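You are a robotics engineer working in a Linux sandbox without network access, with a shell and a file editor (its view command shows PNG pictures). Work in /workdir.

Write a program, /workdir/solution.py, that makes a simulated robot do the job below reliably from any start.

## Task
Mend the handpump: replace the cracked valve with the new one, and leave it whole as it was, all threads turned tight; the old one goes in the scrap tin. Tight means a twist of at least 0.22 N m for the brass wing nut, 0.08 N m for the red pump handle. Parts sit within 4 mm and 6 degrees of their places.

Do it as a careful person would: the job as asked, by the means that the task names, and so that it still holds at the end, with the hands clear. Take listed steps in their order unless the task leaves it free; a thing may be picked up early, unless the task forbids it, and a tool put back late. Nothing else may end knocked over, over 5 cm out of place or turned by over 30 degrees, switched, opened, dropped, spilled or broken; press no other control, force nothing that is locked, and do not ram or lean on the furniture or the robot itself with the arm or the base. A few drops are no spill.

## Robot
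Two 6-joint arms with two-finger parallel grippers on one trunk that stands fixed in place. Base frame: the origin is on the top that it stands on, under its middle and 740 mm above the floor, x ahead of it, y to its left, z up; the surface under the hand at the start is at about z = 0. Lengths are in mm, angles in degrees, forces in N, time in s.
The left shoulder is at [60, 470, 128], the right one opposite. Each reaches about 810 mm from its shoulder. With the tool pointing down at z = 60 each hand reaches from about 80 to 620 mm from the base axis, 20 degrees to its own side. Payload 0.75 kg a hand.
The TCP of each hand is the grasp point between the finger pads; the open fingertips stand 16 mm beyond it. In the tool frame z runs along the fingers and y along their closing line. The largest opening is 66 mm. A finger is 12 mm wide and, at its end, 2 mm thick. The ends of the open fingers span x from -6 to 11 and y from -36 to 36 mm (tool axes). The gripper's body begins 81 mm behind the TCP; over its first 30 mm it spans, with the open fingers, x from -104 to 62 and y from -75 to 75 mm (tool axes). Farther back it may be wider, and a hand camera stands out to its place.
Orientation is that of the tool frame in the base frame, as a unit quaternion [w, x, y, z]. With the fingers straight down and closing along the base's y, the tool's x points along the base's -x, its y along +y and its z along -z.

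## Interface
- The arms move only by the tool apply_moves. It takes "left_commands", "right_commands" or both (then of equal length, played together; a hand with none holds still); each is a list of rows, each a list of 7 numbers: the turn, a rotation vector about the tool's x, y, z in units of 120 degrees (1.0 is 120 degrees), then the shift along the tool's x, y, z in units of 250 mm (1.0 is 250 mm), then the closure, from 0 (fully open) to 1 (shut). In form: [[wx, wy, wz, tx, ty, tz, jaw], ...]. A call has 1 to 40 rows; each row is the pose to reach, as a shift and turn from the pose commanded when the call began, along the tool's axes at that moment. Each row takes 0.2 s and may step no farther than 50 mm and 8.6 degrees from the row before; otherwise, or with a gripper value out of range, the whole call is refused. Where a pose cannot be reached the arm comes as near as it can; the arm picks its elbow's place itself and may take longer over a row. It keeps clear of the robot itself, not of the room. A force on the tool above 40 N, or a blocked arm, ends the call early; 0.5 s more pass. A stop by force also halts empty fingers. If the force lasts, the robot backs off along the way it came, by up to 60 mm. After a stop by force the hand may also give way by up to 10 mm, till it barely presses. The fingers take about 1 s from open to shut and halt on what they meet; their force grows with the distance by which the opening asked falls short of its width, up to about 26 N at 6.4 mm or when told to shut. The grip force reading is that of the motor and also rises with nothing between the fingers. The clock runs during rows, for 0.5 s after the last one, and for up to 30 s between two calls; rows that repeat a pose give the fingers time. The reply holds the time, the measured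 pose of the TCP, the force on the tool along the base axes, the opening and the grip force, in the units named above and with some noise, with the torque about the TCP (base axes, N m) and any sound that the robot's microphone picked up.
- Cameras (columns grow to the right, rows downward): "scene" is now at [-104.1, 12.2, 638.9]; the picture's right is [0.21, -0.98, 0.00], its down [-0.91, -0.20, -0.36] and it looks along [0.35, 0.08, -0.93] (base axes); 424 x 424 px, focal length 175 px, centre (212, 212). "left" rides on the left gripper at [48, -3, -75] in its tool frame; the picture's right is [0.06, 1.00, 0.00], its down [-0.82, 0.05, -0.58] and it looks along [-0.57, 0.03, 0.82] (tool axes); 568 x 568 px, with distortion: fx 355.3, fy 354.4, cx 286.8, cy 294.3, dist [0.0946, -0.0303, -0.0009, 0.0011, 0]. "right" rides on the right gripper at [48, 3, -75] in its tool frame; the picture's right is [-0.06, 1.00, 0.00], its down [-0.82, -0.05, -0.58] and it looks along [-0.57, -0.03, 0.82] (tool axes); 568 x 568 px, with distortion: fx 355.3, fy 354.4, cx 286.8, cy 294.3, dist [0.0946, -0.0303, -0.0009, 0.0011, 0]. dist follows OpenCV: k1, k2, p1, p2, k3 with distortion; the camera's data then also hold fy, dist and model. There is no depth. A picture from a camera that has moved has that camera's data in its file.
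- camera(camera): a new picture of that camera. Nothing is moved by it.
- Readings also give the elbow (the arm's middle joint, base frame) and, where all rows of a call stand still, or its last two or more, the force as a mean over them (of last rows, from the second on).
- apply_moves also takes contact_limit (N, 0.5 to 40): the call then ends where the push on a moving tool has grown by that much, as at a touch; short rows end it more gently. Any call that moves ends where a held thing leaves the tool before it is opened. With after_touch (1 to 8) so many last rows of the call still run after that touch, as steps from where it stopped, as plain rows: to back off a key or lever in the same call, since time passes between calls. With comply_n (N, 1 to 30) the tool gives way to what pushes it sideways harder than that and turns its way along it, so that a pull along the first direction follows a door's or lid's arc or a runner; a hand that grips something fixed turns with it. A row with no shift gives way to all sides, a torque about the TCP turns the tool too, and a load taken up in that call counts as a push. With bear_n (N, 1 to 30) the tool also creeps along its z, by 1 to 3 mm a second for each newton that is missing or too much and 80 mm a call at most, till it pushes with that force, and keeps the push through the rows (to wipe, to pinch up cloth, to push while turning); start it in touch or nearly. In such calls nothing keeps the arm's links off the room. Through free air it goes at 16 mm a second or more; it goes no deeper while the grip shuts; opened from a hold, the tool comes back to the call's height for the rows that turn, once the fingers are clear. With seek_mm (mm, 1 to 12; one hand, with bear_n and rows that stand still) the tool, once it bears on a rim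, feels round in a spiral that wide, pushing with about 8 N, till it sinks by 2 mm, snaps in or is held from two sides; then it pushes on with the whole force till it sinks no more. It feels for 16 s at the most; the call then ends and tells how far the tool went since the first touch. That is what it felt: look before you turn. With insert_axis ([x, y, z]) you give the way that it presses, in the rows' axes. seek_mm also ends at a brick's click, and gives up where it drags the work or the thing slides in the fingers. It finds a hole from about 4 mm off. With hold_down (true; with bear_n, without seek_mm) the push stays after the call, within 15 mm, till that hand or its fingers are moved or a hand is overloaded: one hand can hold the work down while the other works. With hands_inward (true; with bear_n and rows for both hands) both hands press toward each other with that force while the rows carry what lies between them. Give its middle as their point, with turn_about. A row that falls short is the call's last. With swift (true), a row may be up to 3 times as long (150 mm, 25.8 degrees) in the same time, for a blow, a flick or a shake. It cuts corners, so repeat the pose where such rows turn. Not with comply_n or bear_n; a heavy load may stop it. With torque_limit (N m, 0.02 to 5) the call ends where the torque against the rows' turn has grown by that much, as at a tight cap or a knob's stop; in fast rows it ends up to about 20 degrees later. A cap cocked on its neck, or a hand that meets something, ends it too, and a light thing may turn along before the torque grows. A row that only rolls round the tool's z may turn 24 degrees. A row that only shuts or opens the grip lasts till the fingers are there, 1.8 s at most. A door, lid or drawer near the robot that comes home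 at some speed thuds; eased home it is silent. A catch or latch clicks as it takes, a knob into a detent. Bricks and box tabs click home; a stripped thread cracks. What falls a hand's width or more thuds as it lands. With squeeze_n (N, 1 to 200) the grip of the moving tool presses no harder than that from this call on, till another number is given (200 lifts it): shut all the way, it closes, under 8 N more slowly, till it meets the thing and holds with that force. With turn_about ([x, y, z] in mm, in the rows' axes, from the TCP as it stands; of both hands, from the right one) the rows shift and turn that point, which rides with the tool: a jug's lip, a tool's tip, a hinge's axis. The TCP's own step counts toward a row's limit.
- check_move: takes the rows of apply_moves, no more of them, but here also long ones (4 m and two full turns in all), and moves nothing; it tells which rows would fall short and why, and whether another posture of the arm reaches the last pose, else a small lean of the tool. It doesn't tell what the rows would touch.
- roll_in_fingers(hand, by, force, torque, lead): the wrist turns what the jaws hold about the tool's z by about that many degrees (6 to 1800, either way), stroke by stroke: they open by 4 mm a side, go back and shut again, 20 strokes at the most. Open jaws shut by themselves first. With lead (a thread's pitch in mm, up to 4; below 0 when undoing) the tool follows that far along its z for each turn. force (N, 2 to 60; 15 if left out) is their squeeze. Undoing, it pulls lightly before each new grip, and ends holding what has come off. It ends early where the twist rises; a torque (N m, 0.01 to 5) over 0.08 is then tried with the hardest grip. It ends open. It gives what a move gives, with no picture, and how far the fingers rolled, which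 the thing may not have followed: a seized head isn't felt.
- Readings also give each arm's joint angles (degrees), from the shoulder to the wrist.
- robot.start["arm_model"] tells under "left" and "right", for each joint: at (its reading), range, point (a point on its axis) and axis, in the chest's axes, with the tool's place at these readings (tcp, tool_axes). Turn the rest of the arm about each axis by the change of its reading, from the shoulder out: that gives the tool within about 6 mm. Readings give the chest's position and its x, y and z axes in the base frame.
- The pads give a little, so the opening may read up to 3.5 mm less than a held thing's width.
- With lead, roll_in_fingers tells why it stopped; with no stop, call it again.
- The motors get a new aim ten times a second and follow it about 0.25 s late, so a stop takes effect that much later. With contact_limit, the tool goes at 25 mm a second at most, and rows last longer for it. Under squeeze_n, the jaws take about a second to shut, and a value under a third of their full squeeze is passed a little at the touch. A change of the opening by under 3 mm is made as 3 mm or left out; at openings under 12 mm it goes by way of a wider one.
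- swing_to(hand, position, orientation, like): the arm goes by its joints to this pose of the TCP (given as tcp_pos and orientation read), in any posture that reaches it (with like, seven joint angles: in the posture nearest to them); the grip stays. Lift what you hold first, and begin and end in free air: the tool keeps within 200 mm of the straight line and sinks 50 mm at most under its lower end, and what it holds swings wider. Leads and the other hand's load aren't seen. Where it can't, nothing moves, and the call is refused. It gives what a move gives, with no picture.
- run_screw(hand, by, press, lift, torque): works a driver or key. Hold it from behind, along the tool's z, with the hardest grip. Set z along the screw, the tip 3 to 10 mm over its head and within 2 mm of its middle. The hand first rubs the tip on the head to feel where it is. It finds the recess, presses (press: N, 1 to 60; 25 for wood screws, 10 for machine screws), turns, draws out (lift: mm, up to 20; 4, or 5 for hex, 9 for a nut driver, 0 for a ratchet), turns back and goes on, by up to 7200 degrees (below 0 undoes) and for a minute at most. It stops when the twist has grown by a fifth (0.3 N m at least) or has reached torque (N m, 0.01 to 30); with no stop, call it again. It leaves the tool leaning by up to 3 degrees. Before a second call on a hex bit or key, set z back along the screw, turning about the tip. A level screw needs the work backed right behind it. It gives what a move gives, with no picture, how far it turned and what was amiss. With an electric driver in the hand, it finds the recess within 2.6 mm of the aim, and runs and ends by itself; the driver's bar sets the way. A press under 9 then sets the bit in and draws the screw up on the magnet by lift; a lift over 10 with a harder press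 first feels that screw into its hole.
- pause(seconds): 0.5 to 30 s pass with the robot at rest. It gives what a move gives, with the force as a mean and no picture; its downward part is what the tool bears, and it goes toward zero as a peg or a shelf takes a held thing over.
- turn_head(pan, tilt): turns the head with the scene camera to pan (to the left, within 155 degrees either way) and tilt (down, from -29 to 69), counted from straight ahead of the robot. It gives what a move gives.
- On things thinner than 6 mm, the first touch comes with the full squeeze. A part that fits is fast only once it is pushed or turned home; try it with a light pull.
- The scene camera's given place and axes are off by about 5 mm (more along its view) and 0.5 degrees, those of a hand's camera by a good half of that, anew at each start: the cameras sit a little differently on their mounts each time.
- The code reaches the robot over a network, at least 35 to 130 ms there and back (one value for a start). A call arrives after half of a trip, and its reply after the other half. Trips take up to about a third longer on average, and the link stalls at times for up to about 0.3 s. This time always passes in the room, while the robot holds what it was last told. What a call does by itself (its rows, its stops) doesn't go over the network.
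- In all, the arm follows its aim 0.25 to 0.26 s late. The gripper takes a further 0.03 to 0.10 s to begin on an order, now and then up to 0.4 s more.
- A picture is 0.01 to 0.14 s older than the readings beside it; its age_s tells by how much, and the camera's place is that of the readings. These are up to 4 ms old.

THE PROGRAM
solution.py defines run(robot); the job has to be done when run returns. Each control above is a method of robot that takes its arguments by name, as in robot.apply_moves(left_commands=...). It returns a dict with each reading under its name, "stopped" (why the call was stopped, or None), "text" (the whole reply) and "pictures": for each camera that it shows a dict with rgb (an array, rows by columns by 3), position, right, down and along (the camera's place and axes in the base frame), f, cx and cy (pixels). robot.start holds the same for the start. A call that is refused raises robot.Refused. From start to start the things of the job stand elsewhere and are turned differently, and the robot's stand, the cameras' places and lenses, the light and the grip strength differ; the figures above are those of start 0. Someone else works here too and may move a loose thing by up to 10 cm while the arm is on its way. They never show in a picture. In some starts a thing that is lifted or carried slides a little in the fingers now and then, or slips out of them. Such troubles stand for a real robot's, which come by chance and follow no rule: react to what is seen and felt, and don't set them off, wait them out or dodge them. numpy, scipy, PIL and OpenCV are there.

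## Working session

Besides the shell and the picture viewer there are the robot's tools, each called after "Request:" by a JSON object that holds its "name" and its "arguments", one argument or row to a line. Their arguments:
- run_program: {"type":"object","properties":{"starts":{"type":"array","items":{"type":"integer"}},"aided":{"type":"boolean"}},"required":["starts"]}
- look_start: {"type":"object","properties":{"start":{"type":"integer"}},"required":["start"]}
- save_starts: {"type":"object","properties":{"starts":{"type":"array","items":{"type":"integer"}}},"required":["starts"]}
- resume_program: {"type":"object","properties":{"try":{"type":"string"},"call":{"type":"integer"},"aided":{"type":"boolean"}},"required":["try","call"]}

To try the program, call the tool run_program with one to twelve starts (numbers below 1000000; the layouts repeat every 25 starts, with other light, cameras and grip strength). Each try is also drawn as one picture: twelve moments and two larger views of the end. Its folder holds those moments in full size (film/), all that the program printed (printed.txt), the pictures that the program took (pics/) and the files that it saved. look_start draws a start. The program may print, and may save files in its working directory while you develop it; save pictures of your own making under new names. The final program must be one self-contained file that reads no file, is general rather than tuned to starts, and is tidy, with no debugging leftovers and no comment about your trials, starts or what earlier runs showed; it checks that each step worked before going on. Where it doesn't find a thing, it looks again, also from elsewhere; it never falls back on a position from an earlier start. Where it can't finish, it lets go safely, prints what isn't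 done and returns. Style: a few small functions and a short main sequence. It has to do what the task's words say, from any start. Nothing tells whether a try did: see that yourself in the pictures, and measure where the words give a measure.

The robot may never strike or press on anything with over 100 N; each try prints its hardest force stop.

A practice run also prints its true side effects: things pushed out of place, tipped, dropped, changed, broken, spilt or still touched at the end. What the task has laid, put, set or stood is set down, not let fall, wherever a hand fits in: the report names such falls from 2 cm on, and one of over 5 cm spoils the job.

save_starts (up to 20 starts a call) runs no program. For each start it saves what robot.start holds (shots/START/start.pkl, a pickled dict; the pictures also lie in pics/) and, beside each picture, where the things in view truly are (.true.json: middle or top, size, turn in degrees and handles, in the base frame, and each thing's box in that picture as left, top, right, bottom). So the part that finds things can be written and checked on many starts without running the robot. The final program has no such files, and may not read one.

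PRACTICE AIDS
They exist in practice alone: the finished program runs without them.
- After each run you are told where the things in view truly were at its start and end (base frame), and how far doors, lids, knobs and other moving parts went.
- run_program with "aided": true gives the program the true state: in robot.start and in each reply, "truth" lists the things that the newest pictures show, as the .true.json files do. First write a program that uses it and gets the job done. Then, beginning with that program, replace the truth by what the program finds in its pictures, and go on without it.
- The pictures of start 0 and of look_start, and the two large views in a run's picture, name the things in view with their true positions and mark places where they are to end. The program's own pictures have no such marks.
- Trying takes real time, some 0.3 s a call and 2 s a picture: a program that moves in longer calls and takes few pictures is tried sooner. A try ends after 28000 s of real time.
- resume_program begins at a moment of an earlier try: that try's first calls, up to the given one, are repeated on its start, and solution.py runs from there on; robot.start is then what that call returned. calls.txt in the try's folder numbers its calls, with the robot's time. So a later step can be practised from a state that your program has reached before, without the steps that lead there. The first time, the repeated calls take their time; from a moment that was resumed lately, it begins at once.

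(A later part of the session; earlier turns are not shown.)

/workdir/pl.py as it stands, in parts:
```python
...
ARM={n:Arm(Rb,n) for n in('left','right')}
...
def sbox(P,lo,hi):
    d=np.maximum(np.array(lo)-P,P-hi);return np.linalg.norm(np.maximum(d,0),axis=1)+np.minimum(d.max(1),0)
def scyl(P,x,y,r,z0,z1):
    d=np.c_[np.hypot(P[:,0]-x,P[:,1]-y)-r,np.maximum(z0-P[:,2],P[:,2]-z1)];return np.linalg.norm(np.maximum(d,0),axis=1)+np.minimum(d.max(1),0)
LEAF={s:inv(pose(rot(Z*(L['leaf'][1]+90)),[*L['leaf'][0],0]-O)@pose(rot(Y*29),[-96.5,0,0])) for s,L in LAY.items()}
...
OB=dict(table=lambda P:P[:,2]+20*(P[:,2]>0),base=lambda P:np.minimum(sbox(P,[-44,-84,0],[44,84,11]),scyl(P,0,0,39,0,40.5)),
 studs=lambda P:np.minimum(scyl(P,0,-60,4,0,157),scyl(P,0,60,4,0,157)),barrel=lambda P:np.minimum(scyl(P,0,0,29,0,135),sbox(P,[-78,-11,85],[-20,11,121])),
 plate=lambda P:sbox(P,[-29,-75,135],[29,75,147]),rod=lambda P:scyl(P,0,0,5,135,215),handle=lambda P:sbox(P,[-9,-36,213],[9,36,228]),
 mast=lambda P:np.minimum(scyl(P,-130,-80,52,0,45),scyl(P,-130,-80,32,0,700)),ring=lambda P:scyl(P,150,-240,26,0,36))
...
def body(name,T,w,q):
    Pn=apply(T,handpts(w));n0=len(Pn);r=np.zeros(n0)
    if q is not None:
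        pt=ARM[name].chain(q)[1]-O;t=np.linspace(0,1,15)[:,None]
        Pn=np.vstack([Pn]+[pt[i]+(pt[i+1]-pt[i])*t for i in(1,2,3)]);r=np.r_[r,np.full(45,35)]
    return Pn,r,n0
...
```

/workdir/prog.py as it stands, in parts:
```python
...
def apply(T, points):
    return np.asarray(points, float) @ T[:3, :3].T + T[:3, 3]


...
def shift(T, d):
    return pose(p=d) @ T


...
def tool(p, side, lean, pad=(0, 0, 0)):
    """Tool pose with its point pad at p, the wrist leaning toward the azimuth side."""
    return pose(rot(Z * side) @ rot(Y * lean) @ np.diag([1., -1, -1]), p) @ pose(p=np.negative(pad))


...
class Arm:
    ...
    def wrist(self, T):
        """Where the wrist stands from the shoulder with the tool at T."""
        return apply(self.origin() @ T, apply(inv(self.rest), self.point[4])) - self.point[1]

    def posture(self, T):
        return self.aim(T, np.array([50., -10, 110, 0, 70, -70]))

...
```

```bash
cd /workdir; cat > t_w2.py <<'E'
from pl import *
def cl(name,T,w):
    q=ARM[name].posture(T)
    Pn,r,n0=body(name,T,w,q);own=Pn[:n0]
    hub=np.minimum(OB['rod'](own),scyl(own,0,0,9,201,214)).min()
    h=OB['handle'](own).min()
    lf=min((sbox(apply(LEAF[s],Pn),[0,-210,0],[40,210,303])-r).min() for s in LEAF)
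    return 'rod%3.0f h%3.0f lf%3.0f q0 %d el%d w%d r%d'%(hub,h,lf,q[0],q[2],q[4],np.linalg.norm(ARM[name].wrist(T)))
tip=lambda y,s,z,l=48:tool([0,y,z+15.5],s,l,(3,0,8))
for name,y,s in(('left',60,2),('left',60,95),('left',60,99),('right',-60,-80),('right',-60,8),('right',-60,12)):
  for z in (147,156):
    T=tip(y,s,z);print(name[0],s,z,' | '.join(cl(name,shift(T,-b*T[:3,2]+Z*u),52) for b,u in((0,0),(0,17),(10,10),(5,13))))
E
python3 t_w2.py; ./lg 32 4 "take|place|grip .*nut [23]8 |grip .*nut 28|STOP|TROUBLE|GAVE|found|CHECK" 185 n0 | grep -v "CHECK" | head -40; ./lg 32 5 "TROUBLE|found|STOP" 150
```

```text
l 2 147 rod 11 h  7 lf 17 q0 55 el100 w97 r431 | rod 11 h  0 lf 29 q0 55 el98 w99 r438 | rod 16 h  6 lf 24 q0 54 el97 w100 r441 | rod 13 h  3 lf 27 q0 55 el98 w100 r439
l 2 156 rod 11 h  3 lf 24 q0 55 el99 w98 r434 | rod 12 h -3 lf 36 q0 55 el97 w101 r442 | rod 16 h  3 lf 31 q0 54 el96 w101 r445 | rod 14 h  1 lf 33 q0 55 el97 w101 r443
l 95 147 rod 50 h 39 lf 91 q0 72 el141 w21 r256 | rod 50 h 32 lf 99 q0 72 el138 w25 r268 | rod 57 h 38 lf101 q0 71 el139 w26 r263 | rod 53 h 35 lf100 q0 72 el139 w25 r265
l 95 156 rod 50 h 35 lf 96 q0 72 el139 w23 r263 | rod 48 h 29 lf104 q0 72 el137 w27 r275 | rod 55 h 35 lf105 q0 71 el138 w27 r270 | rod 52 h 32 lf104 q0 72 el137 w27 r272
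l 99 147 rod 48 h 37 lf 92 q0 75 el141 w19 r255 | rod 48 h 31 lf101 q0 75 el138 w23 r267 | rod 55 h 37 lf102 q0 75 el139 w24 r262 | rod 52 h 34 lf101 q0 75 el139 w23 r264
l 99 156 rod 48 h 34 lf 97 q0 75 el140 w21 r261 | rod 46 h 27 lf105 q0 75 el137 w25 r274 | rod 53 h 33 lf107 q0 75 el138 w26 r268 | rod 50 h 30 lf106 q0 75 el138 w25 r271
r -80 147 rod 47 h 37 lf108 q0 74 el109 w28 r394 | rod 47 h 30 lf115 q0 74 el107 w30 r402 | rod 55 h 37 lf117 q0 73 el109 w30 r396 | rod 51 h 34 lf116 q0 73 el108 w30 r399
r -80 156 rod 47 h 33 lf112 q0 74 el108 w29 r398 | rod 46 h 27 lf119 q0 74 el106 w32 r406 | rod 53 h 33 lf120 q0 73 el108 w32 r400 | rod 49 h 30 lf120 q0 73 el107 w31 r403
r 8 147 rod  3 h -0 lf 25 q0 66 el42 w114 r583 | rod  7 h -5 lf 37 q0 66 el38 w116 r589 | rod  9 h  0 lf 32 q0 65 el35 w118 r592 | rod  8 h -2 lf 34 q0 66 el36 w117 r590
r 8 156 rod  5 h -3 lf 31 q0 66 el40 w115 r586 | rod  9 h -6 lf 44 q0 66 el35 w118 r592 | rod 11 h -2 lf 39 q0 65 el32 w119 r595 | rod 10 h -5 lf 41 q0 66 el34 w118 r593
r 12 147 rod  1 h -3 lf 24 q0 67 el35 w118 r592 | rod  5 h -6 lf 37 q0 67 el30 w121 r597 | rod  7 h -2 lf 31 q0 66 el25 w123 r601 | rod  6 h -5 lf 33 q0 66 el28 w122 r599
r 12 156 rod  4 h -5 lf 30 q0 67 el32 w120 r594 | rod  7 h -6 lf 43 q0 67 el26 w123 r600 | rod 10 h -4 lf 38 q0 66 el19 w126 r604 | rod  8 h -7 lf 40 q0 66 el23 w124 r602
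472.4 c366 take right nut right 8.35 0 p[301.9 -253. 22.2] side -98 lean 48
505.7 c382 found right nut ([243.7 -371.8 9. ] yaw 131.6 t90.0) T[nut [236, -363, 9] yaw -140.0 t90 z [-7.0, 24.0]]
505.7 c383 take right nut right -4.69 189 p[230.6 -357. 18.4] side 131 lean 20
521.4 c391 grip right nut 28 [-0.47 -0.07 0.45 -0.18 1.27 0.94] p[228.4 -357.8 16. ] side 129 lean 20 F[1.4, 0.4, 2.0] M[-0.06, 0.03, 0.03] w9.0/33.1 T[nut [234, -380, 14] yaw 73.0 t52 
522.8 c393 take right nut right -5.17 189 p[233.1 -361.1 20.3] side 62 lean 0
544.8 c402 found right nut ([236.6 -384. 9. ] yaw 158.6 t90.0) T[nut [226, -380, 9] yaw 71.0 t90 z [-7.0, 24.0]]
544.8 c403 take right nut right 8.27 66 p[214. -375.2 14.1] side 159 lean 42
558.7 c411 grip right nut 28 [-0.07 0.14 -0.23 -0.04 0.32 -0.43] p[212.5 -375.4 13.5] side 160 lean 42 F[-1.0, -0.4, 4.0] M[0.09, -0.09, -0.07] w37.5/32.4 T[nut [227, -380, 9] yaw 71.0 
558.7 c412 place right nut 12.00 ([270. -380. 0.] yaw -0.0 t0.0) p[268.2 -384.5 24.3] side -112 lean 48
589.5 c432 take right nut right 8.51 0 p[269.7 -379.7 22.1] side -91 lean 48
619.1 c449 found right nut ([243.9 -370.4 9. ] yaw 91.5 t89.8) T[nut [244, -359, 9] yaw -1.0 t90 z [-7.0, 24.0]]
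619.1 c450 take right nut right 6.77 66 p[243.1 -346.1 14.1] side 92 lean 42
632.5 c459 grip right nut 28 [0.02 -0.18 -0.09 -0.63 -0.75 0.26] p[244.4 -345.8 12.6] side 90 lean 42 F[-0.3, -0.4, 0.4] M[0.05, 0.0, -0.02] w37.5/32.9 T[nut [245, -359, 9] yaw -1.0 t90
632.5 c460 place right nut 12.00 ([270. -380. 0.] yaw -0.0 t0.0) p[268.6 -383.4 24.4] side -112 lean 48
660.7 c478 take right nut right 8.51 0 p[270.8 -379.2 22. ] side -92 lean 48
691.6 c495 found right nut ([247.8 -368.9 9. ] yaw 115.7 t89.9) T[nut [244, -358, 9] yaw 25.0 t90 z [-7.0, 24.0]]
691.6 c496 take right nut right -4.92 189 p[239.1 -351.2 18.4] side 117 lean 20
707.8 c505 grip right nut 28 [0.31 0.18 0.15 -0.1 -0.17 -0.26] p[242.2 -349.1 21.9] side 118 lean 20 F[-0.9, -2.2, 6.7] M[-0.08, -0.1, -0.01] w25.8/32.7 T[nut [252, -355, 10] yaw 24.0 t
707.8 c507 place right nut -6.00 ([270. -380. 9.] yaw 60.0 t90.0) p[280.2 -362.1 21.9] side 62 lean 20
736.8 c527 take right nut right -4.83 159 p[283. -387.1 18.1] side -126 lean 45
755.3 c538 grip right nut 28 [-0.11 0.18 -0.03 0.24 0.64 -0.16] p[276.1 -381.8 16.6] side -124 lean 45 F[-2.6, 1.0, 5.8] M[0.12, 0.04, 0.02] w15.4/32.7 T[nut [291, -362, 9] yaw -36.0 t9
755.3 c539 place right nut -6.00 ([200. -380. 9.] yaw 60.0 t90.0) p[202.2 -376.2 17.9] side -119 lean 45
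784.7 c559 take right nut right -4.18 189 p[210.2 -366.1 17.9] side -121 lean 46
802.0 c568 grip right nut 28 [-0.01 0.02 0.45 -0.29 -0.89 0.67] p[210.8 -364. 16.6] side -121 lean 46 F[0.3, 0.1, 3.3] M[-0.02, 0.04, 0.0] w15.4/32.9 T[nut [225, -344, 9] yaw -34.0 t89 
802.0 c569 place right nut -6.00 ([200. -380. 9.] yaw 60.0 t90.0) p[201.8 -377.1 17.5] side -120 lean 45
832.2 c591 take right nut right -4.13 189 p[210.5 -363.3 17.7] side -124 lean 46
847.6 c599 TROUBLE the right hand leans on something p[206.7 -362.7 17. ] side -123 lean 46 F[-17.4, -14.2, 22.8] M[0.24, 0.83, 0.68] w53.4/3.2
847.6 c601 take right nut right -4.55 189 p[214.6 -357.1 19.9] side -126 lean 21
869.3 c612 grip right nut 28 [-0.12 0.03 0.08 0.69 0.43 -0.22] p[215.9 -356.1 23.6] side -128 lean 21 F[1.1, 0.6, 2.7] M[-0.05, -0.01, 0.0] w19.8/33.3 T[nut [223, -350, 15] yaw -49.0 t8
869.3 c613 place right nut -6.00 ([200. -380. 9.] yaw 30.0 t90.0) p[208.1 -375.2 24.5] side -151 lean 21
899.2 c635 found right nut ([215.3 -364.7 9. ] yaw 11.6 t89.9) T[nut [227, -361, 8] yaw -87.0 t122 z [-6.0, 22.0]]
901.9 c637 take right nut right -3.65 189 p[213.1 -365.2 14. ] side -168 lean 42
923.4 c645 found right nut ([215.3 -360.1 9.1] yaw -2.6 t90.0) T[nut [227, -361, 8] yaw -87.0 t122 z [-6.0, 22.0]]
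923.4 c647 take right nut right -4.33 189 p[217.5 -360.2 18.4] side 177 lean 20
936.8 c651 TROUBLE no hand can get at the right nut p[218.9 -365.2 49.4] side 176 lean 20 F[0.6, 0.5, 0.9] w51.5/0.1
936.8 c651 TROUBLE no hand can get at the right nut p[218.9 -365.2 49.4] side 176 lean 20 F[0.6, 0.5, 0.9] w51.5/0.1
936.8 c651 TROUBLE no hand can get at the right nut p[218.9 -365.2 49.4] side 176 lean 20 F[0.6, 0.5, 0.9] w51.5/0.1
936.8 c651 TROUBLE no hand can get at the right nut p[218.9 -365.2 49.4] side 176 lean 20 F[0.6, 0.5, 0.9] w51.5/0.1
936.8 c651 TROUBLE no hand can get at the right nut p[218.9 -365.2 49.4] side 176 lean 20 F[0.6, 0.5, 0.9] w51.5/0.1
936.8 c651 GAVE UP no hand can get at the right nut
```

```bash
cd /workdir; wc -l src/*.py; cat src/h_nuts.py
```

```text
  109 src/a_geometry.py
   83 src/b_shapes.py
  143 src/c_pictures.py
  249 src/d_arm.py
  104 src/e_parts.py
  159 src/f_looking.py
  205 src/g_handling.py
  170 src/h_nuts.py
  161 src/i_job.py
   62 src/z_dev.py
 1445 total

# ---------------------------------------------------------------- the wing nuts

SIDES = {"left": (2, 95), "right": (-80, 8)}  # between which each hand can turn the nut on its side
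TIGHT = .38, .32  # N m as read, with the wrist's own friction: the aim, and the least where weak fingers keep slipping
UP, DOWN = 1, -1


def back(T, by):
    return T @ pose(p=-Z * by)


def see_nut(arm, nut):
    """Measure a nut on its stud and the gap between it and the plate; tells whether it is there."""
    picture, stud = arm.picture(), nut.seat[:2, 3]
    T = locate(picture, nut, upright([*stud, nut.pose[2, 3]], yaw(nut.pose)), (.5, .5, 15, 1, 1, 3))
    if T is None or np.linalg.norm(T[:2, 3] - stud) > 5:
        return False
    plate = picture.fit(PLATE_SEAT, PLATE, (1, 1, 1, 2, 2, 1), [(T, NUT), (HOME, BASE), (PISTON_SEAT, PISTON[1:2])])[0]
    nut.pose, nut.gap = upright([*stud, T[2, 3]], yaw(T)), (inv(plate) @ T)[2, 3] - 12
    note("gap", nut.gap)  # dev
    return True


def on_stud(arm, bench, nut):
    """Go and see whether a nut that should be on its stud is there; if not, find it."""
    if not nut.over_seat(nut.pose):
        return False
    make_way(arm, bench)
    arm.rise()
    arm.grip(nut.opening)
    arm.travel(back(tool(nut.seat[:3, 3] + Z * 25, np.mean(SIDES[arm.name]), 48), 42))
    if see_nut(arm, nut):
        return True
    find(arm, bench, nut)
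    if nut.over_seat(nut.pose):
        raise Trouble(f"the {nut.name} cannot be made out on its stud")
    return False


def best_side(arm, nut, way):
    """The side from which a nut can be turned farthest. Fingers on the wing tips bite better early than late."""
    first, early = SIDES[arm.name][way == DOWN], 6 * (way == DOWN)
    late = 5 if nut_hold(first - yaw(nut.pose)).width > 30 else 12
    return first + way * max((way * (yaw(nut.pose) - first) + late) % 90 - late - early, 0)


def face_nut(arm, nut, way):
    """Bring the open hand before a nut, ready to turn it this way; gives the side."""
    for _ in range(5):
        side = best_side(arm, nut, way)
        arm.move(back(arm.here(), 10), back(nut.pose @ nut_hold(side - yaw(nut.pose)).pose, 10), deg=8)
        if see_nut(arm, nut) and abs(best_side(arm, nut, way) - side) < 6:
            return best_side(arm, nut, way)
    raise Trouble(f"the {nut.name} is not to be seen on its stud")


def grip_nut(arm, nut, hold):
    return close_on(arm, nut, hold, 10 * (nut.pose @ hold.pose)[:3, 2])


def angle_to(side, T):
    """The turn after which the wrist of a tool at T leans toward this side."""
    return wrap(side + 180 - yaw(T))


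def turn_nut(arm, side, step, press=0, **options):
    """Turn the gripped nut along its thread till the wrist leans toward this side."""
    start, stud = arm.here(), arm.load.seat[:3, 3]
    angle = angle_to(side, start)
    angles = np.linspace(0, angle, int(abs(angle) / step) + 2)[1:]
    return arm.follow([shift(turn(start, a, stud), Z * (PITCH * a / 360 - press)) for a in angles], **options)


def comes_off(arm):
    """Pull lightly on the gripped part."""
    start = arm.here()
    for up in (8, 16):
        arm.move(shift(start, Z * up), mm=4)
        note("pull", up, arm.here()[2, 3] - start[2, 3], S(arm), tru("nut", start[:3, 3]))  # dev
        if arm.here()[2, 3] - start[2, 3] < (up - 5) / 2:
            arm.move(shift(start, -Z), mm=4)
            return False
    return True


def stroke_up(arm, nut, side):
    """Grip a nut from this side and turn it up; tells whether it came off and stays in the hand."""
    if grip_nut(arm, nut, nut_hold(side - yaw(nut.pose))):
        with suppress(Slipped):
            turn_nut(arm, SIDES[arm.name][1], 8)
            if nut.pose[2, 3] > STUD_TOP - 4 and comes_off(arm):
                return True
        note("turned", S(arm))  # dev
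        let_go(arm)
    return False


def unscrew(arm, nut):
    """Undo a nut; the hand ends holding it, clear of the handle."""
    for _ in range(60):
        if stroke_up(arm, nut, face_nut(arm, nut, UP)):
            return arm.move(back(turn(arm.here(), -45, nut.seat[:3, 3]), 20), mm=8)
    raise Trouble(f"the {nut.name} does not come off")


def start_nut(arm, bench, nut):
    """Set a nut on its stud and turn it till the thread holds it."""
    first, last = SIDES[arm.name]
    take(arm, bench, nut)
    goal = shift(facing(arm, [nut.seat[:2, 3]], [last - 4])[0], Z * (STUD_TOP + 3))
    bring(arm, shift(turn(goal, -45, goal[:3, 3]), Z * 10 + 15 * heading(np.mean(SIDES[arm.name]))))
    arm.move(shift(goal, Z * 5) @ inv(arm.held), mm=8)
    for _ in range(5):
        line_up(arm, goal, arm)
        stands = lower(arm, STUD_TOP - 5)
        note("on stud", P(stands), tru("nut", stands[:3, 3]))  # dev
        if stands[2, 3] < STUD_TOP - 1:
            turn_nut(arm, first, 4, press=4)
            if not comes_off(arm):
                return let_go(arm)
        arm.move(shift(arm.here(), Z * 5), shift(goal, Z * 5) @ inv(arm.held), mm=8)
    raise Trouble(f"the {nut.name} does not take the thread")


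def comes_tight(arm, side, tight):
    """Turn the gripped nut down to this side, from where it resists in small steps; tells whether it is tight."""
    if turn_nut(arm, side, 8 if arm.load.gap > 1.2 else 2, torque_limit=.15):
        start, twists = arm.here(), [0]
        for more in np.arange(0, angle_to(side, start) - 4, -1.5):
            arm.follow([turn(start, more, arm.load.seat[:3, 3])])
            twists.append(arm.get("torque")[2])
            note("  tighten", more, yaw(arm.here()) - yaw(start), S(arm), tru("nut", start[:3, 3]))  # dev
            if np.mean(twists[-2:]) > tight:
                arm.move(arm.here())
                return True
    return False


def stroke_down(arm, nut, side, tight):
    """Grip a nut from this side and turn it down; tells whether it came tight.

    A hub that resists slips till the wings meet the fingers, and so stays short of where the wing tips can be gripped.
    For that last bit the left hand has room to turn on farther, and the right one to grip the wings themselves."""
    last = end = SIDES[arm.name][0]
    hold, done = nut_hold(side - yaw(nut.pose)), False
    if side - last < 45 and hold.width < 30 and nut.gap < 2:
        hold, end = (hold, last - 20) if arm.name == "left" else (wing_hold(side - yaw(nut.pose)), last - 4)
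    if grip_nut(arm, nut, hold):
        with suppress(Slipped):
            done = comes_tight(arm, end, tight)
        note("turned", S(arm))  # dev
        beyond = angle_to(last, arm.here())
        if beyond > 10:  # here open fingers would meet the handle
            arm.grip(24)
            arm.move(turn(arm.here(), beyond, nut.seat[:3, 3]))
        let_go(arm)
    return done and nut.gap < 2


def screw_down(arm, nut, gap):
    """Turn a nut till it is tight or only this gap is left."""
    near = 0
    for _ in range(60):
        side = face_nut(arm, nut, DOWN)
        near += nut.gap < 1
        if nut.gap < gap or stroke_down(arm, nut, side, np.interp(near, (6, 10), TIGHT)):
            return arm.move(back(arm.here(), 10), back(tool(nut.pose[:3, 3] + Z * 22, np.mean(SIDES[arm.name]), 48), 22))
    raise Trouble(f"the {nut.name} does not come tight")
```

```bash
cd /workdir; cat src/i_job.py; cat src/z_dev.py
```

```text
# ---------------------------------------------------------------- the job

# Where things are put aside, and the sides that the wrist may lean toward there.
NUT_PLACES = {"left": ([(x, y) for y in (135, 165, 200, 240) for x in (0, -30, 35, -65, -100)], range(0, 101, 20)),
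              "right": ([(300, -250), (320, -150), (330, -470)], (-90, -70))}
PISTON_PLACES = [(270, -380), (330, -320)], (-65,)
BARREL_PLACES = [(45, -150), (60, -170), (100, -160)], (20, 10, 0, 40)
BETWEEN_HANDS = [(195, -158), (215, -130)], (145, 135)


def remove_nut(arm, bench):
    nut = bench.nuts[arm.name]
    if on_stud(arm, bench, nut):
        unscrew(arm, nut)
    put_aside(arm, bench, nut, *NUT_PLACES[arm.name])


def scrap(arm, bench):
    """Set the cracked valve down in the tin."""
    valve, tin = bench.old, bench.tin
    for _ in range(5):
        if not arm.load and np.all(np.abs((inv(tin.pose) @ valve.pose)[:3, 3]) < [35, 35, 25]):
            return
        take(arm, bench, valve, knob_holds(42))
        expected = tin.pose[:3, 3]
        place = best_place(arm, bench, facing(arm, [(*expected[:2], 4)], range(-90, 41, 10)))
        bring(arm, shift(place, Z * 70))
        if not see(arm, tin, [(arm.here() @ arm.held, VALVE)]):
            find(arm, bench, tin)
        elif np.linalg.norm(tin.pose[:3, 3] - expected) < 15:
            set_down(arm, bench, place)
    raise Trouble("the cracked valve does not get into the tin")


def fit_valve(arm, bench):
    take(arm, bench, bench.new)
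    seat = facing(arm, [VALVE_SEAT[:3, 3]], [0])[0]
    bring(arm, shift(seat, Z * 25))
    insert(arm, seat, COLLAR_TOP, arm)
    leave_seated(arm, arm)


def fit_barrel(arm, bench, eye):
    take(arm, bench, bench.barrel)
    bring(arm, shift(BARREL_SEAT, Z * 20))
    eye.travel(eye.view(Z * 45, -60, 25, 230))
    insert(arm, BARREL_SEAT, COLLAR_TOP, eye)
    leave_seated(arm, eye)


def fit_piston(arm, bench, eye):
    """Lower the piston into the barrel. The plate rides on its head till it lies on the barrel, over the studs."""
    take(arm, bench, bench.piston)
    hover = facing(arm, [Z * (STUD_TOP + 12)], [-65])[0]
    bring(arm, hover)
    eye.travel(eye.view(Z * 165, 70, 15, 250))
    piston, held = arm.load, arm.held
    arm.load, arm.held = bench.plate, held @ upright(Z * HEAD, -yaw(hover))
    try:
        insert(arm, PLATE_SEAT, STUD_TOP + 3, eye)
    finally:
        arm.load, arm.held = piston, held
    lower(arm, PISTON_SEAT[2, 3])
    leave_seated(arm, eye)


def square_handle(arm, bench):
    """The handle swivels freely: fingers that shut on it turn it back over the studs."""
    piston, hold = bench.piston, handle_hold(90)
    arm.rise()
    arm.grip(piston.opening)
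    for _ in range(4):
        arm.travel(shift(PISTON_SEAT @ hold.pose, Z * 30))
        if see(arm, piston) and abs(wrap(yaw(piston.pose), 180)) < 2.5:
            return
        piston.pose = PISTON_SEAT
        if close_on(arm, piston, hold, -Z * 15):
            let_go(arm)
    raise Trouble("the handle does not stay straight")


def remove_piston(arm, bench, other):
    if bench.piston.over_seat(bench.piston.pose):
        make_way(other, bench)
        square_handle(other, bench)
    put_aside(arm, bench, bench.piston, *PISTON_PLACES)


def fit_nut(arm, bench, gap=-np.inf):
    """Screw a nut on till it is tight or only this gap is left: one that is tightened alone tips the plate."""
    nut = bench.nuts[arm.name]
    if not on_stud(arm, bench, nut):
        start_nut(arm, bench, nut)
    screw_down(arm, nut, gap)


def plan(left, right, bench):
    """The steps of the job: what each is called, its function, its arm and the function's other arguments."""
    return [("take off the left wing nut", remove_nut, left),
            ("take off the right wing nut", remove_nut, right),
            ("lift out the piston and the plate", remove_piston, right, left),
            ("lift off the barrel", put_aside, left, bench.barrel, *BARREL_PLACES),
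            ("take out the cracked valve", put_aside, left, bench.old, *BETWEEN_HANDS),
            ("put the cracked valve in the tin", scrap, right),
            ("fit the new valve", fit_valve, left),
            ("fit the barrel", fit_barrel, left, right),
            ("fit the piston and the plate", fit_piston, right, left),
            ("turn the handle clear of the studs", square_handle, left),
            ("screw on the left wing nut", fit_nut, left, .75),
            ("screw on and tighten the right wing nut", fit_nut, right),
            ("tighten the left wing nut", fit_nut, left),
            ("see that the right wing nut is still tight", fit_nut, right),
            ("leave the handle as it was", square_handle, left)]


def empty_hands(bench):
    """After a trouble: find what has slipped, leave what is fast, and set down what is loose."""
    for arm in bench.arms:
        part = arm.load
        if part:
            make_way(arm, bench)
            if arm.has_lost():
                let_go(arm)
                find(arm, bench, part)
            elif comes_off(arm):
                put(arm, bench, free_places(bench, part))
            else:
                let_go(arm)


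def persist(bench, step, arm, *arguments):
    """Do a step; after a trouble, take it up again from how things stand."""
    for tries_left in range(5, -1, -1):
        try:
            empty_hands(bench)
            make_way(arm, bench)
            return step(arm, bench, *arguments)
        except Trouble as trouble:
            note("TROUBLE", trouble, S(arm))  # dev
            if not tries_left:
                raise


def run(robot):
    arms, bench, to_do = (Arm(robot, "left"), Arm(robot, "right")), None, [("mend the pump",)]
    try:
        bench = survey(*arms)
        to_do = plan(*arms, bench)
        while to_do:
            checkpoint(str(15 - len(to_do)), *arms, bench)  # dev
            persist(bench, *to_do[0][1:])
            to_do.pop(0)
    except (Trouble, robot.Refused) as trouble:
        print(f"Stopped: {trouble}. Not done: {', '.join(step[0] for step in to_do)}.")
        note("GAVE UP", traceback.format_exc())  # dev
        with suppress(Trouble, robot.Refused):
            bench and empty_hands(bench)
    for arm in sorted(arms, key=lambda arm: -arm.here()[2, 3]):
        with suppress(Trouble, robot.Refused):
            rest(arm)
# ---------------------------------------------------------------- dev harness
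import pickle,time,traceback
np.set_printoptions(precision=2,suppress=True,linewidth=200)
LOG=[None];NOW={'t':0,'n':0,'truth':[],'pic':0}
def note(*a):
    if LOG[0] is None: LOG[0]=open('log.txt','w')
    print('%6.1f c%d'%(NOW['t'],NOW['n']),*[('%.2f'%x if isinstance(x,float) else x) for x in a],file=LOG[0],flush=True)
def tru(name,near=None):
    name=name.split()[-1];c=[t for t in NOW['truth'] if name in t['name']]
    if not c: return None
    pos=lambda t:np.array(t.get('centre') or t['top'])-[130,80,0]
    t=min(c,key=lambda t:np.linalg.norm(pos(t)[:2]-np.array(near)[:2])) if near is not None else c[0]
    return 'TRUE[%s %s yaw %s tilt %s z %s]'%(name,pos(t).astype(int).tolist(),t.get('yaw'),t.get('tilt'),t.get('foot_top_z'))
def P(T): return '(%s yaw %.1f tilt %.1f)'%(T[:3,3].round(1),yaw(T),tilt(T))
def H(T):
    z=-T[:3,2];return 'p%s side %.0f lean %.0f'%(T[:3,3].round(1),np.degrees(np.arctan2(z[1],z[0])),np.degrees(np.arccos(z[2])))
def S(A):
    T=A.here();z=-T[:3,2]
    return 'p%s side %.0f lean %.0f F%s M%s w%s/%s'%(T[:3,3].round(1),np.degrees(np.arctan2(z[1],z[0])),np.degrees(np.arccos(z[2])),A.get('force'),A.get('torque'),A.get('grip_width'),A.get('gripper_force'))
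class Proxy:
    def __init__(s,robot): s.r=robot;s.start=robot.start;s.Refused=robot.Refused
    def __getattr__(s,name):
        def call(**k):
            r=getattr(s.r,name)(**k);NOW['n']+=1;NOW['t']=r.get('t',NOW['t']);NOW['truth']=r.get('truth') or NOW['truth']
            for key in r:
                if 'sound' in key or 'heard' in key: note('SOUND',key,r[key])
            if NOW['t']>3400: raise TimeoutError('dev time cap')
            if name=='camera': NOW['data']=r['pictures'][k['camera']]
            return r
        return call
_picture=Arm.picture
def picture(s):
    p=_picture(s);NOW['pic']+=1
    d=dict(data=NOW['data'],place=p.place,tool=s.here(),width=s.get('grip_width'),gains=s.gains,truth=NOW['truth'],q=s.joints(),name=s.name)
    pickle.dump(d,open('p%03d.pkl'%NOW['pic'],'wb'));note('PIC',NOW['pic'],s.name);return p
Arm.picture=picture
_follow=Arm.follow;PATHS=[]
def follow(s,path,*a,**k):
    r=_follow(s,path,*a,**k);PATHS.append((s.name,NOW['n'],s.get('grip_width'),np.array(path),s.here(),s.joints(),s.get('force'),s.solve(s.command,s.joints()),s.way.copy(),s.weight(s.joints()),r));return r
Arm.follow=follow
def _module():
    import sys,types
    if __name__!='prog':
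        m=types.ModuleType('prog');m.__dict__.update(globals());sys.modules['prog']=m
        for c in(Arm,Part,Bench,Solid,Picture,Hold): c.__module__='prog'
Arm.__getstate__=lambda a:{k:v for k,v in a.__dict__.items() if k!='robot'}
def checkpoint(tag,*state):
    note('CHECKPOINT',tag);_module()
    try: pickle.dump(PATHS,open("paths.pk","wb"));pickle.dump(state,open('ck_%s.pk'%tag,'wb'))
    except Exception: note(traceback.format_exc())
def restore(robot,run,start,tag):
    _module();out=pickle.load(open('/workdir/runs/%03d_start%d/ck_%s.pk'%(run,start,tag),'rb'))
    left,right,old=out;bench=old
    for a in(left,right): a.robot=robot
    Arm.reply=robot.start if robot else pickle.load(open('/workdir/shots/0/start.pkl','rb'))
    return left,right,bench
_run=run
def run(robot):
    t0=time.time()
    try: _run(Proxy(robot))
    except Exception: note(traceback.format_exc());print(traceback.format_exc().strip().split('\n')[-1][:150])
    pickle.dump(PATHS,open('paths.pk','wb'));note('END real',time.time()-t0);print('t',NOW['t'])
```

```bash
cd /workdir; cat src/d_arm.py
```

```text
# ---------------------------------------------------------------- the arm

HIGH = 262  # the height at which a hand clears the whole pump


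class Arm:
    """One arm, in the pump's frame. Its readings are off, so it learns their error from pictures of the pump."""

    JOINTS = [0, 1, 3, 4, 5, 6]
    DOUBT = np.array([[.01, .3, .3, 2.3, 1.5, 2],        # joint offsets
                      [.001, .03, .08, .25, .25, .001],  # joint flex for each N m
                      [.25, .25, .25, 2.5, 2.5, 2.5],    # the camera on its mount
                      [.3, .3, 10, 30, 30, 1.5]])        # the pump on the top
    SAG = np.array([0, .35, .7, .5, .1, 0])              # degrees by which a joint trails its command, at first guess
    SOFT = np.array([0, -.11, -.2, -.6, -.6, 0])         # degrees that a joint gives way for each N m
    WAIST, STRAIGHT, REACH = 75.5, 12, 592               # the limits of the first joint, the elbow and the reach
    LEAST, MOST = np.array([[-60, -100, 20, -150, 14, -168], [74.5, 65, 172, 150, 123, 168]])  # angles that work well
    NOISE = carry(upright(Z * 110)) @ np.diag([.01, .01, .01, .05, .05, .05]) @ carry(upright(Z * 110)).T
    reply = None  # the newest readings, of both arms

    def __init__(self, robot, name):
        self.robot, self.name, Arm.reply = robot, name, robot.start
        model, camera = robot.start["arm_model"][name], robot.start["pictures"][name]
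        chest = np.array(robot.start["chest position"])
        self.at, self.point, self.axis = (np.array(model[k], float)[self.JOINTS] for k in ("at", "point", "axis"))
        self.point += chest
        self.axis /= np.linalg.norm(self.axis, axis=1)[:, None]
        self.rest = frame(model["tool_axes"], model["tcp"] + chest)
        self.mount = inv(self.read()) @ frame([camera[k] for k in ("right", "down", "along")], camera["position"])
        self.load, self.held, self.narrowest = None, None, 0
        self.pump, self.error, self.sightings, self.gains = HOME, np.zeros((4, 6)), [], None
        self.covariance = np.diag(self.DOUBT.ravel() ** 2)
        self.command, self.jaw, self.sag, self.way = self.read(), 0., self.SAG, np.zeros(6)

    def get(self, reading):
        return self.reply[f"{self.name}_{reading}"]

    def read(self):
        w, *v = self.get("orientation")
        angle = 2 * np.degrees(np.arctan2(np.linalg.norm(v), w))
        return pose(rot(np.array(v) / np.linalg.norm(v) * angle), self.get("tcp_pos"))

    def joints(self):
        return self.solve(self.read(), np.array(self.get("joint angles"))[self.JOINTS])

    def chain(self, q):
        """Each joint's axis and place, and the tool's pose, in the base frame."""
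        T, axes, points = HOME, [], []
        for point, axis, angle in zip(self.point, self.axis, q - self.at):
            R = rot(axis * angle)
            T = T @ pose(R, point - R @ point)
            axes.append(T[:3, :3] @ axis)
            points.append(apply(T, point))
        return np.array(axes), np.array(points), T @ self.rest

    def solve(self, goal, q):
        for _ in range(40):
            axes, points, T = self.chain(q)
            miss = np.r_[3 * rotvec(goal[:3, :3] @ T[:3, :3].T), goal[:3, 3] - T[:3, 3]]
            if np.abs(miss).max() < .01:
                break
            J = np.c_[3 * axes, np.radians(np.cross(axes, T[:3, 3] - points))].T
            step = np.linalg.solve(J.T @ J + 1e-3 * np.eye(6), J.T @ miss)
            q = q + step / max(1, np.abs(step).max() / 20)
            q[2] = max(q[2], self.STRAIGHT)
        return q

    def weight(self, q):
        """Rough torque of the arm's own weight on each joint, N m."""
        axes, points, T = self.chain(q)
        masses = (.8, points[1:3].mean(0), 1), (.7, points[3], 2), (.3, points[4], 4), (.8, apply(T, [-10, 0, -110]), 5)
        return sum((np.cross(c - points, -9.81e-3 * m * Z) * axes).sum(1) * (np.arange(6) <= j) for m, c, j in masses)

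    def bend(self, q):
        return self.error[0] + self.error[1] * self.weight(q)

    def origin(self):
        return self.pump @ nudge(self.error[3])

    def here(self):
        q = self.joints()
        return inv(self.origin()) @ self.chain(q + self.bend(q))[2]

    def aim(self, goal, q):
        """Joint readings at which the tool truly stands at goal."""
        true = self.solve(self.origin() @ goal, q)
        return true - self.bend(true - self.bend(true))

    def camera(self, q):
        """The camera's pose at joint readings q, and how each error moves what it sees."""
        axes, points, T = self.chain(q + self.bend(q))
        place = inv(self.origin()) @ T @ self.mount @ nudge(self.error[2])
        twists = carry(inv(self.origin())) @ np.c_[axes, np.radians(np.cross(points, axes))].T
        return place, np.c_[twists, twists * self.weight(q), carry(place), -np.eye(6)]

    def hand(self):
        return self.here(), fingers(self.get("grip_width"))

    def picture(self):
        data = self.robot.camera(camera=self.name)["pictures"][self.name]
        if self.gains is None:
            self.gains = balance(data["rgb"])
        return Picture(data, self.camera(self.joints())[0], [self.hand()], self.gains)

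    def learn(self, picture, shape, others=()):
        """Correct the arm's error by a picture, just taken, of pump parts that are in their places."""
        J = self.camera(self.joints())[1]
        T, share, doubt = picture.spot([HOME], shape, J @ self.covariance @ J.T + 16 * self.NOISE, others, FAR)
        note("learn", self.name, share, gap(upright(Z * 110), T @ upright(Z * 110)))  # dev
        if share > .65:
            self.correct(picture, T, HOME, doubt)
        return share > .65

    def correct(self, picture, seen, true, doubt):
        """Take in that the picture shows a thing at the pose seen which truly is at true, give or take doubt."""
        q, doubt = self.joints(), carry(true) @ doubt @ carry(true).T + self.NOISE
        self.sightings.append((q, inv(picture.place) @ seen @ inv(true), np.linalg.inv(doubt)))
        for _ in range(3):
            H = np.diag(self.DOUBT.ravel() ** -2)
            slope = H @ self.error.ravel()
            for readings, pump, trust in self.sightings:
                place, J = self.camera(readings)
                H, slope = H + J.T @ trust @ J, slope + J.T @ trust @ gap(HOME, place @ pump)
            self.error = self.error - np.linalg.solve(H, slope).reshape(4, 6)
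        self.covariance = np.linalg.inv(H)
        picture.place, picture.in_front = self.camera(q)[0], [self.hand()]

    def rows(self, poses):
        return {self.name + "_commands": [[*map(float, gap(self.command, T) / np.repeat([120, 250], 3)), self.jaw] for T in poses]}

    def send(self, poses, **options):
        """Command these poses, one a row; tells why the call ended early, if it did."""
        for i in range(0, len(poses), 40):
            part = poses[i:i + 40]
            Arm.reply = self.robot.apply_moves(**self.rows(part), **options)
            self.command = part[-1]
            why = self.reply["stopped"] or next((key for key in self.reply if "out of reach" in key), None)
            if why:
                note("STOP", why[:110], S(self), tru(self.load.name, self.here()[:3, 3]) if self.load else "")  # dev
                self.command = self.read()
                return why

    def has_lost(self):
        return self.load and self.get("grip_width") < self.narrowest

    def lead(self, q):
        """The command that brings the joints to q, against their sag and their friction."""
        weight = self.weight(q)
        led = q + self.sag + self.SOFT * weight + self.way * [.3, .09 * max(weight[1], 2), .45, .2, .12, .3]
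        led[0] = min(led[0], self.WAIST + 1)
        return self.chain(led)[2]

    def follow(self, path, **options):
        """Go through the true poses of path; tells why that ended early, if it did."""
        q, poses = self.joints(), [self.command]
        for T in path:
            last, q = q, self.aim(T, q)
            self.way = np.where(np.abs(q - last) > .06, np.sign(q - last), self.way)
            poses += between(poses[-1], self.lead(q), 45, 8.5)
        why = self.send(poses[1:], **options)
        if self.has_lost():
            raise Slipped(f"the {self.load.name} slipped from the {self.name} hand")
        if why and ("force on the tool" in why or "blocked" in why):
            raise Trouble(f"the {self.name} hand met something")
        if why and "left the tool" in why and len(path) > 1:
            passed = np.argmin([np.linalg.norm(gap(self.here(), T)) for T in path[:-1]])
            return self.follow(path[passed + 1:], **options)
        return why

    def move(self, *goals, mm=30, deg=7):
        path = [self.here()]
        for goal in goals:
            path += between(path[-1], goal, mm, deg)
        self.follow(path[1:])

    def misses(self, goal):
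        return np.linalg.norm(gap(goal, self.here()).reshape(2, 3), axis=1).max()

    def settle(self, goal, within=1.3, tries=5):
        """Learn the sag here, in free air, till the tool stands at goal."""
        for i in range(tries):
            if np.linalg.norm(self.get("force")) > 20:
                raise Trouble(f"the {self.name} hand leans on something")
            q = self.joints()
            if self.misses(goal) > 22:  # more than sag: a stop has left the command elsewhere than was thought
                self.sag = self.SAG
                self.command = self.lead(q)
            else:
                self.sag = np.clip(self.sag + (self.aim(goal, q) - q) * (.6 if i else .9), -4, 4)
            if self.misses(goal) < within:
                break
            self.follow([goal])

    def grip(self, width):
        self.jaw = float(np.clip(1 - width / 66, 0, 1))
        self.send([self.command])
        return self.get("grip_width")

    def wrist(self, T):
        """Where the wrist stands from the shoulder with the tool at T."""
        return apply(self.origin() @ T, apply(inv(self.rest), self.point[4])) - self.point[1]

    def posture(self, T):
        return self.aim(T, np.array([50., -10, 110, 0, 70, -70]))

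    def reaches(self, T):
        """Whether T suits the joints. The roll keeps to half a turn, so that the short way to a pose is always open."""
        wrist = self.wrist(T)
        if abs(wrap(yaw(T) + 120 * np.sign(self.point[0, 1]))) > 91 or wrist[0] < 0 or np.linalg.norm(wrist) > self.REACH + 10:
            return False
        q = self.posture(T)
        return np.all((self.LEAST < q) & (q < self.MOST))

    def may_go(self, T):
        """Whether the robot itself finds the way down to T clear of its body."""
        poses = [self.chain(self.aim(G, self.joints()))[2] for G in (self.over(T, HIGH), T)]
        return self.reaches(T) and "every row is in reach" in self.robot.check_move(**self.rows(poses))["text"]

    def over(self, T, height):
        """T raised toward height, as far as the arm reaches."""
        x, y, z = self.wrist(T)
        return shift(T, Z * max(min(height - T[2, 3], np.sqrt(max(self.REACH ** 2 - x * x - y * y, 0)) - z), 0))

    def rise(self, height=HIGH):
        top = self.over(self.here(), height)
        if top[2, 3] > self.here()[2, 3] + 5:
            self.move(top, mm=9 if self.load else 15)

    def travel(self, goal, height=HIGH):
        """Go up to height, across, and down to goal."""
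        path = [self.over(T, height) for T in between(self.here(), goal, 20 if self.load else 30, 7)]
        self.rise(height)
        self.follow(path)
        if path[-1][2, 3] > goal[2, 3] + 100 or self.misses(path[-1]) > 18:
            self.settle(path[-1], 3, 2)
        if path[-1][2, 3] > goal[2, 3]:
            self.move(goal, mm=20)
        if self.misses(goal) > 35:
            raise Trouble(f"the {self.name} arm was held up")

    def view(self, target, side, lean, distance):
        """The tool pose at which the camera has target in the middle of its picture."""
        return tool(target, side, lean, apply(self.mount, Z * distance))

    def look(self, *view):
        self.move(self.view(*view))
        return self.picture()
```

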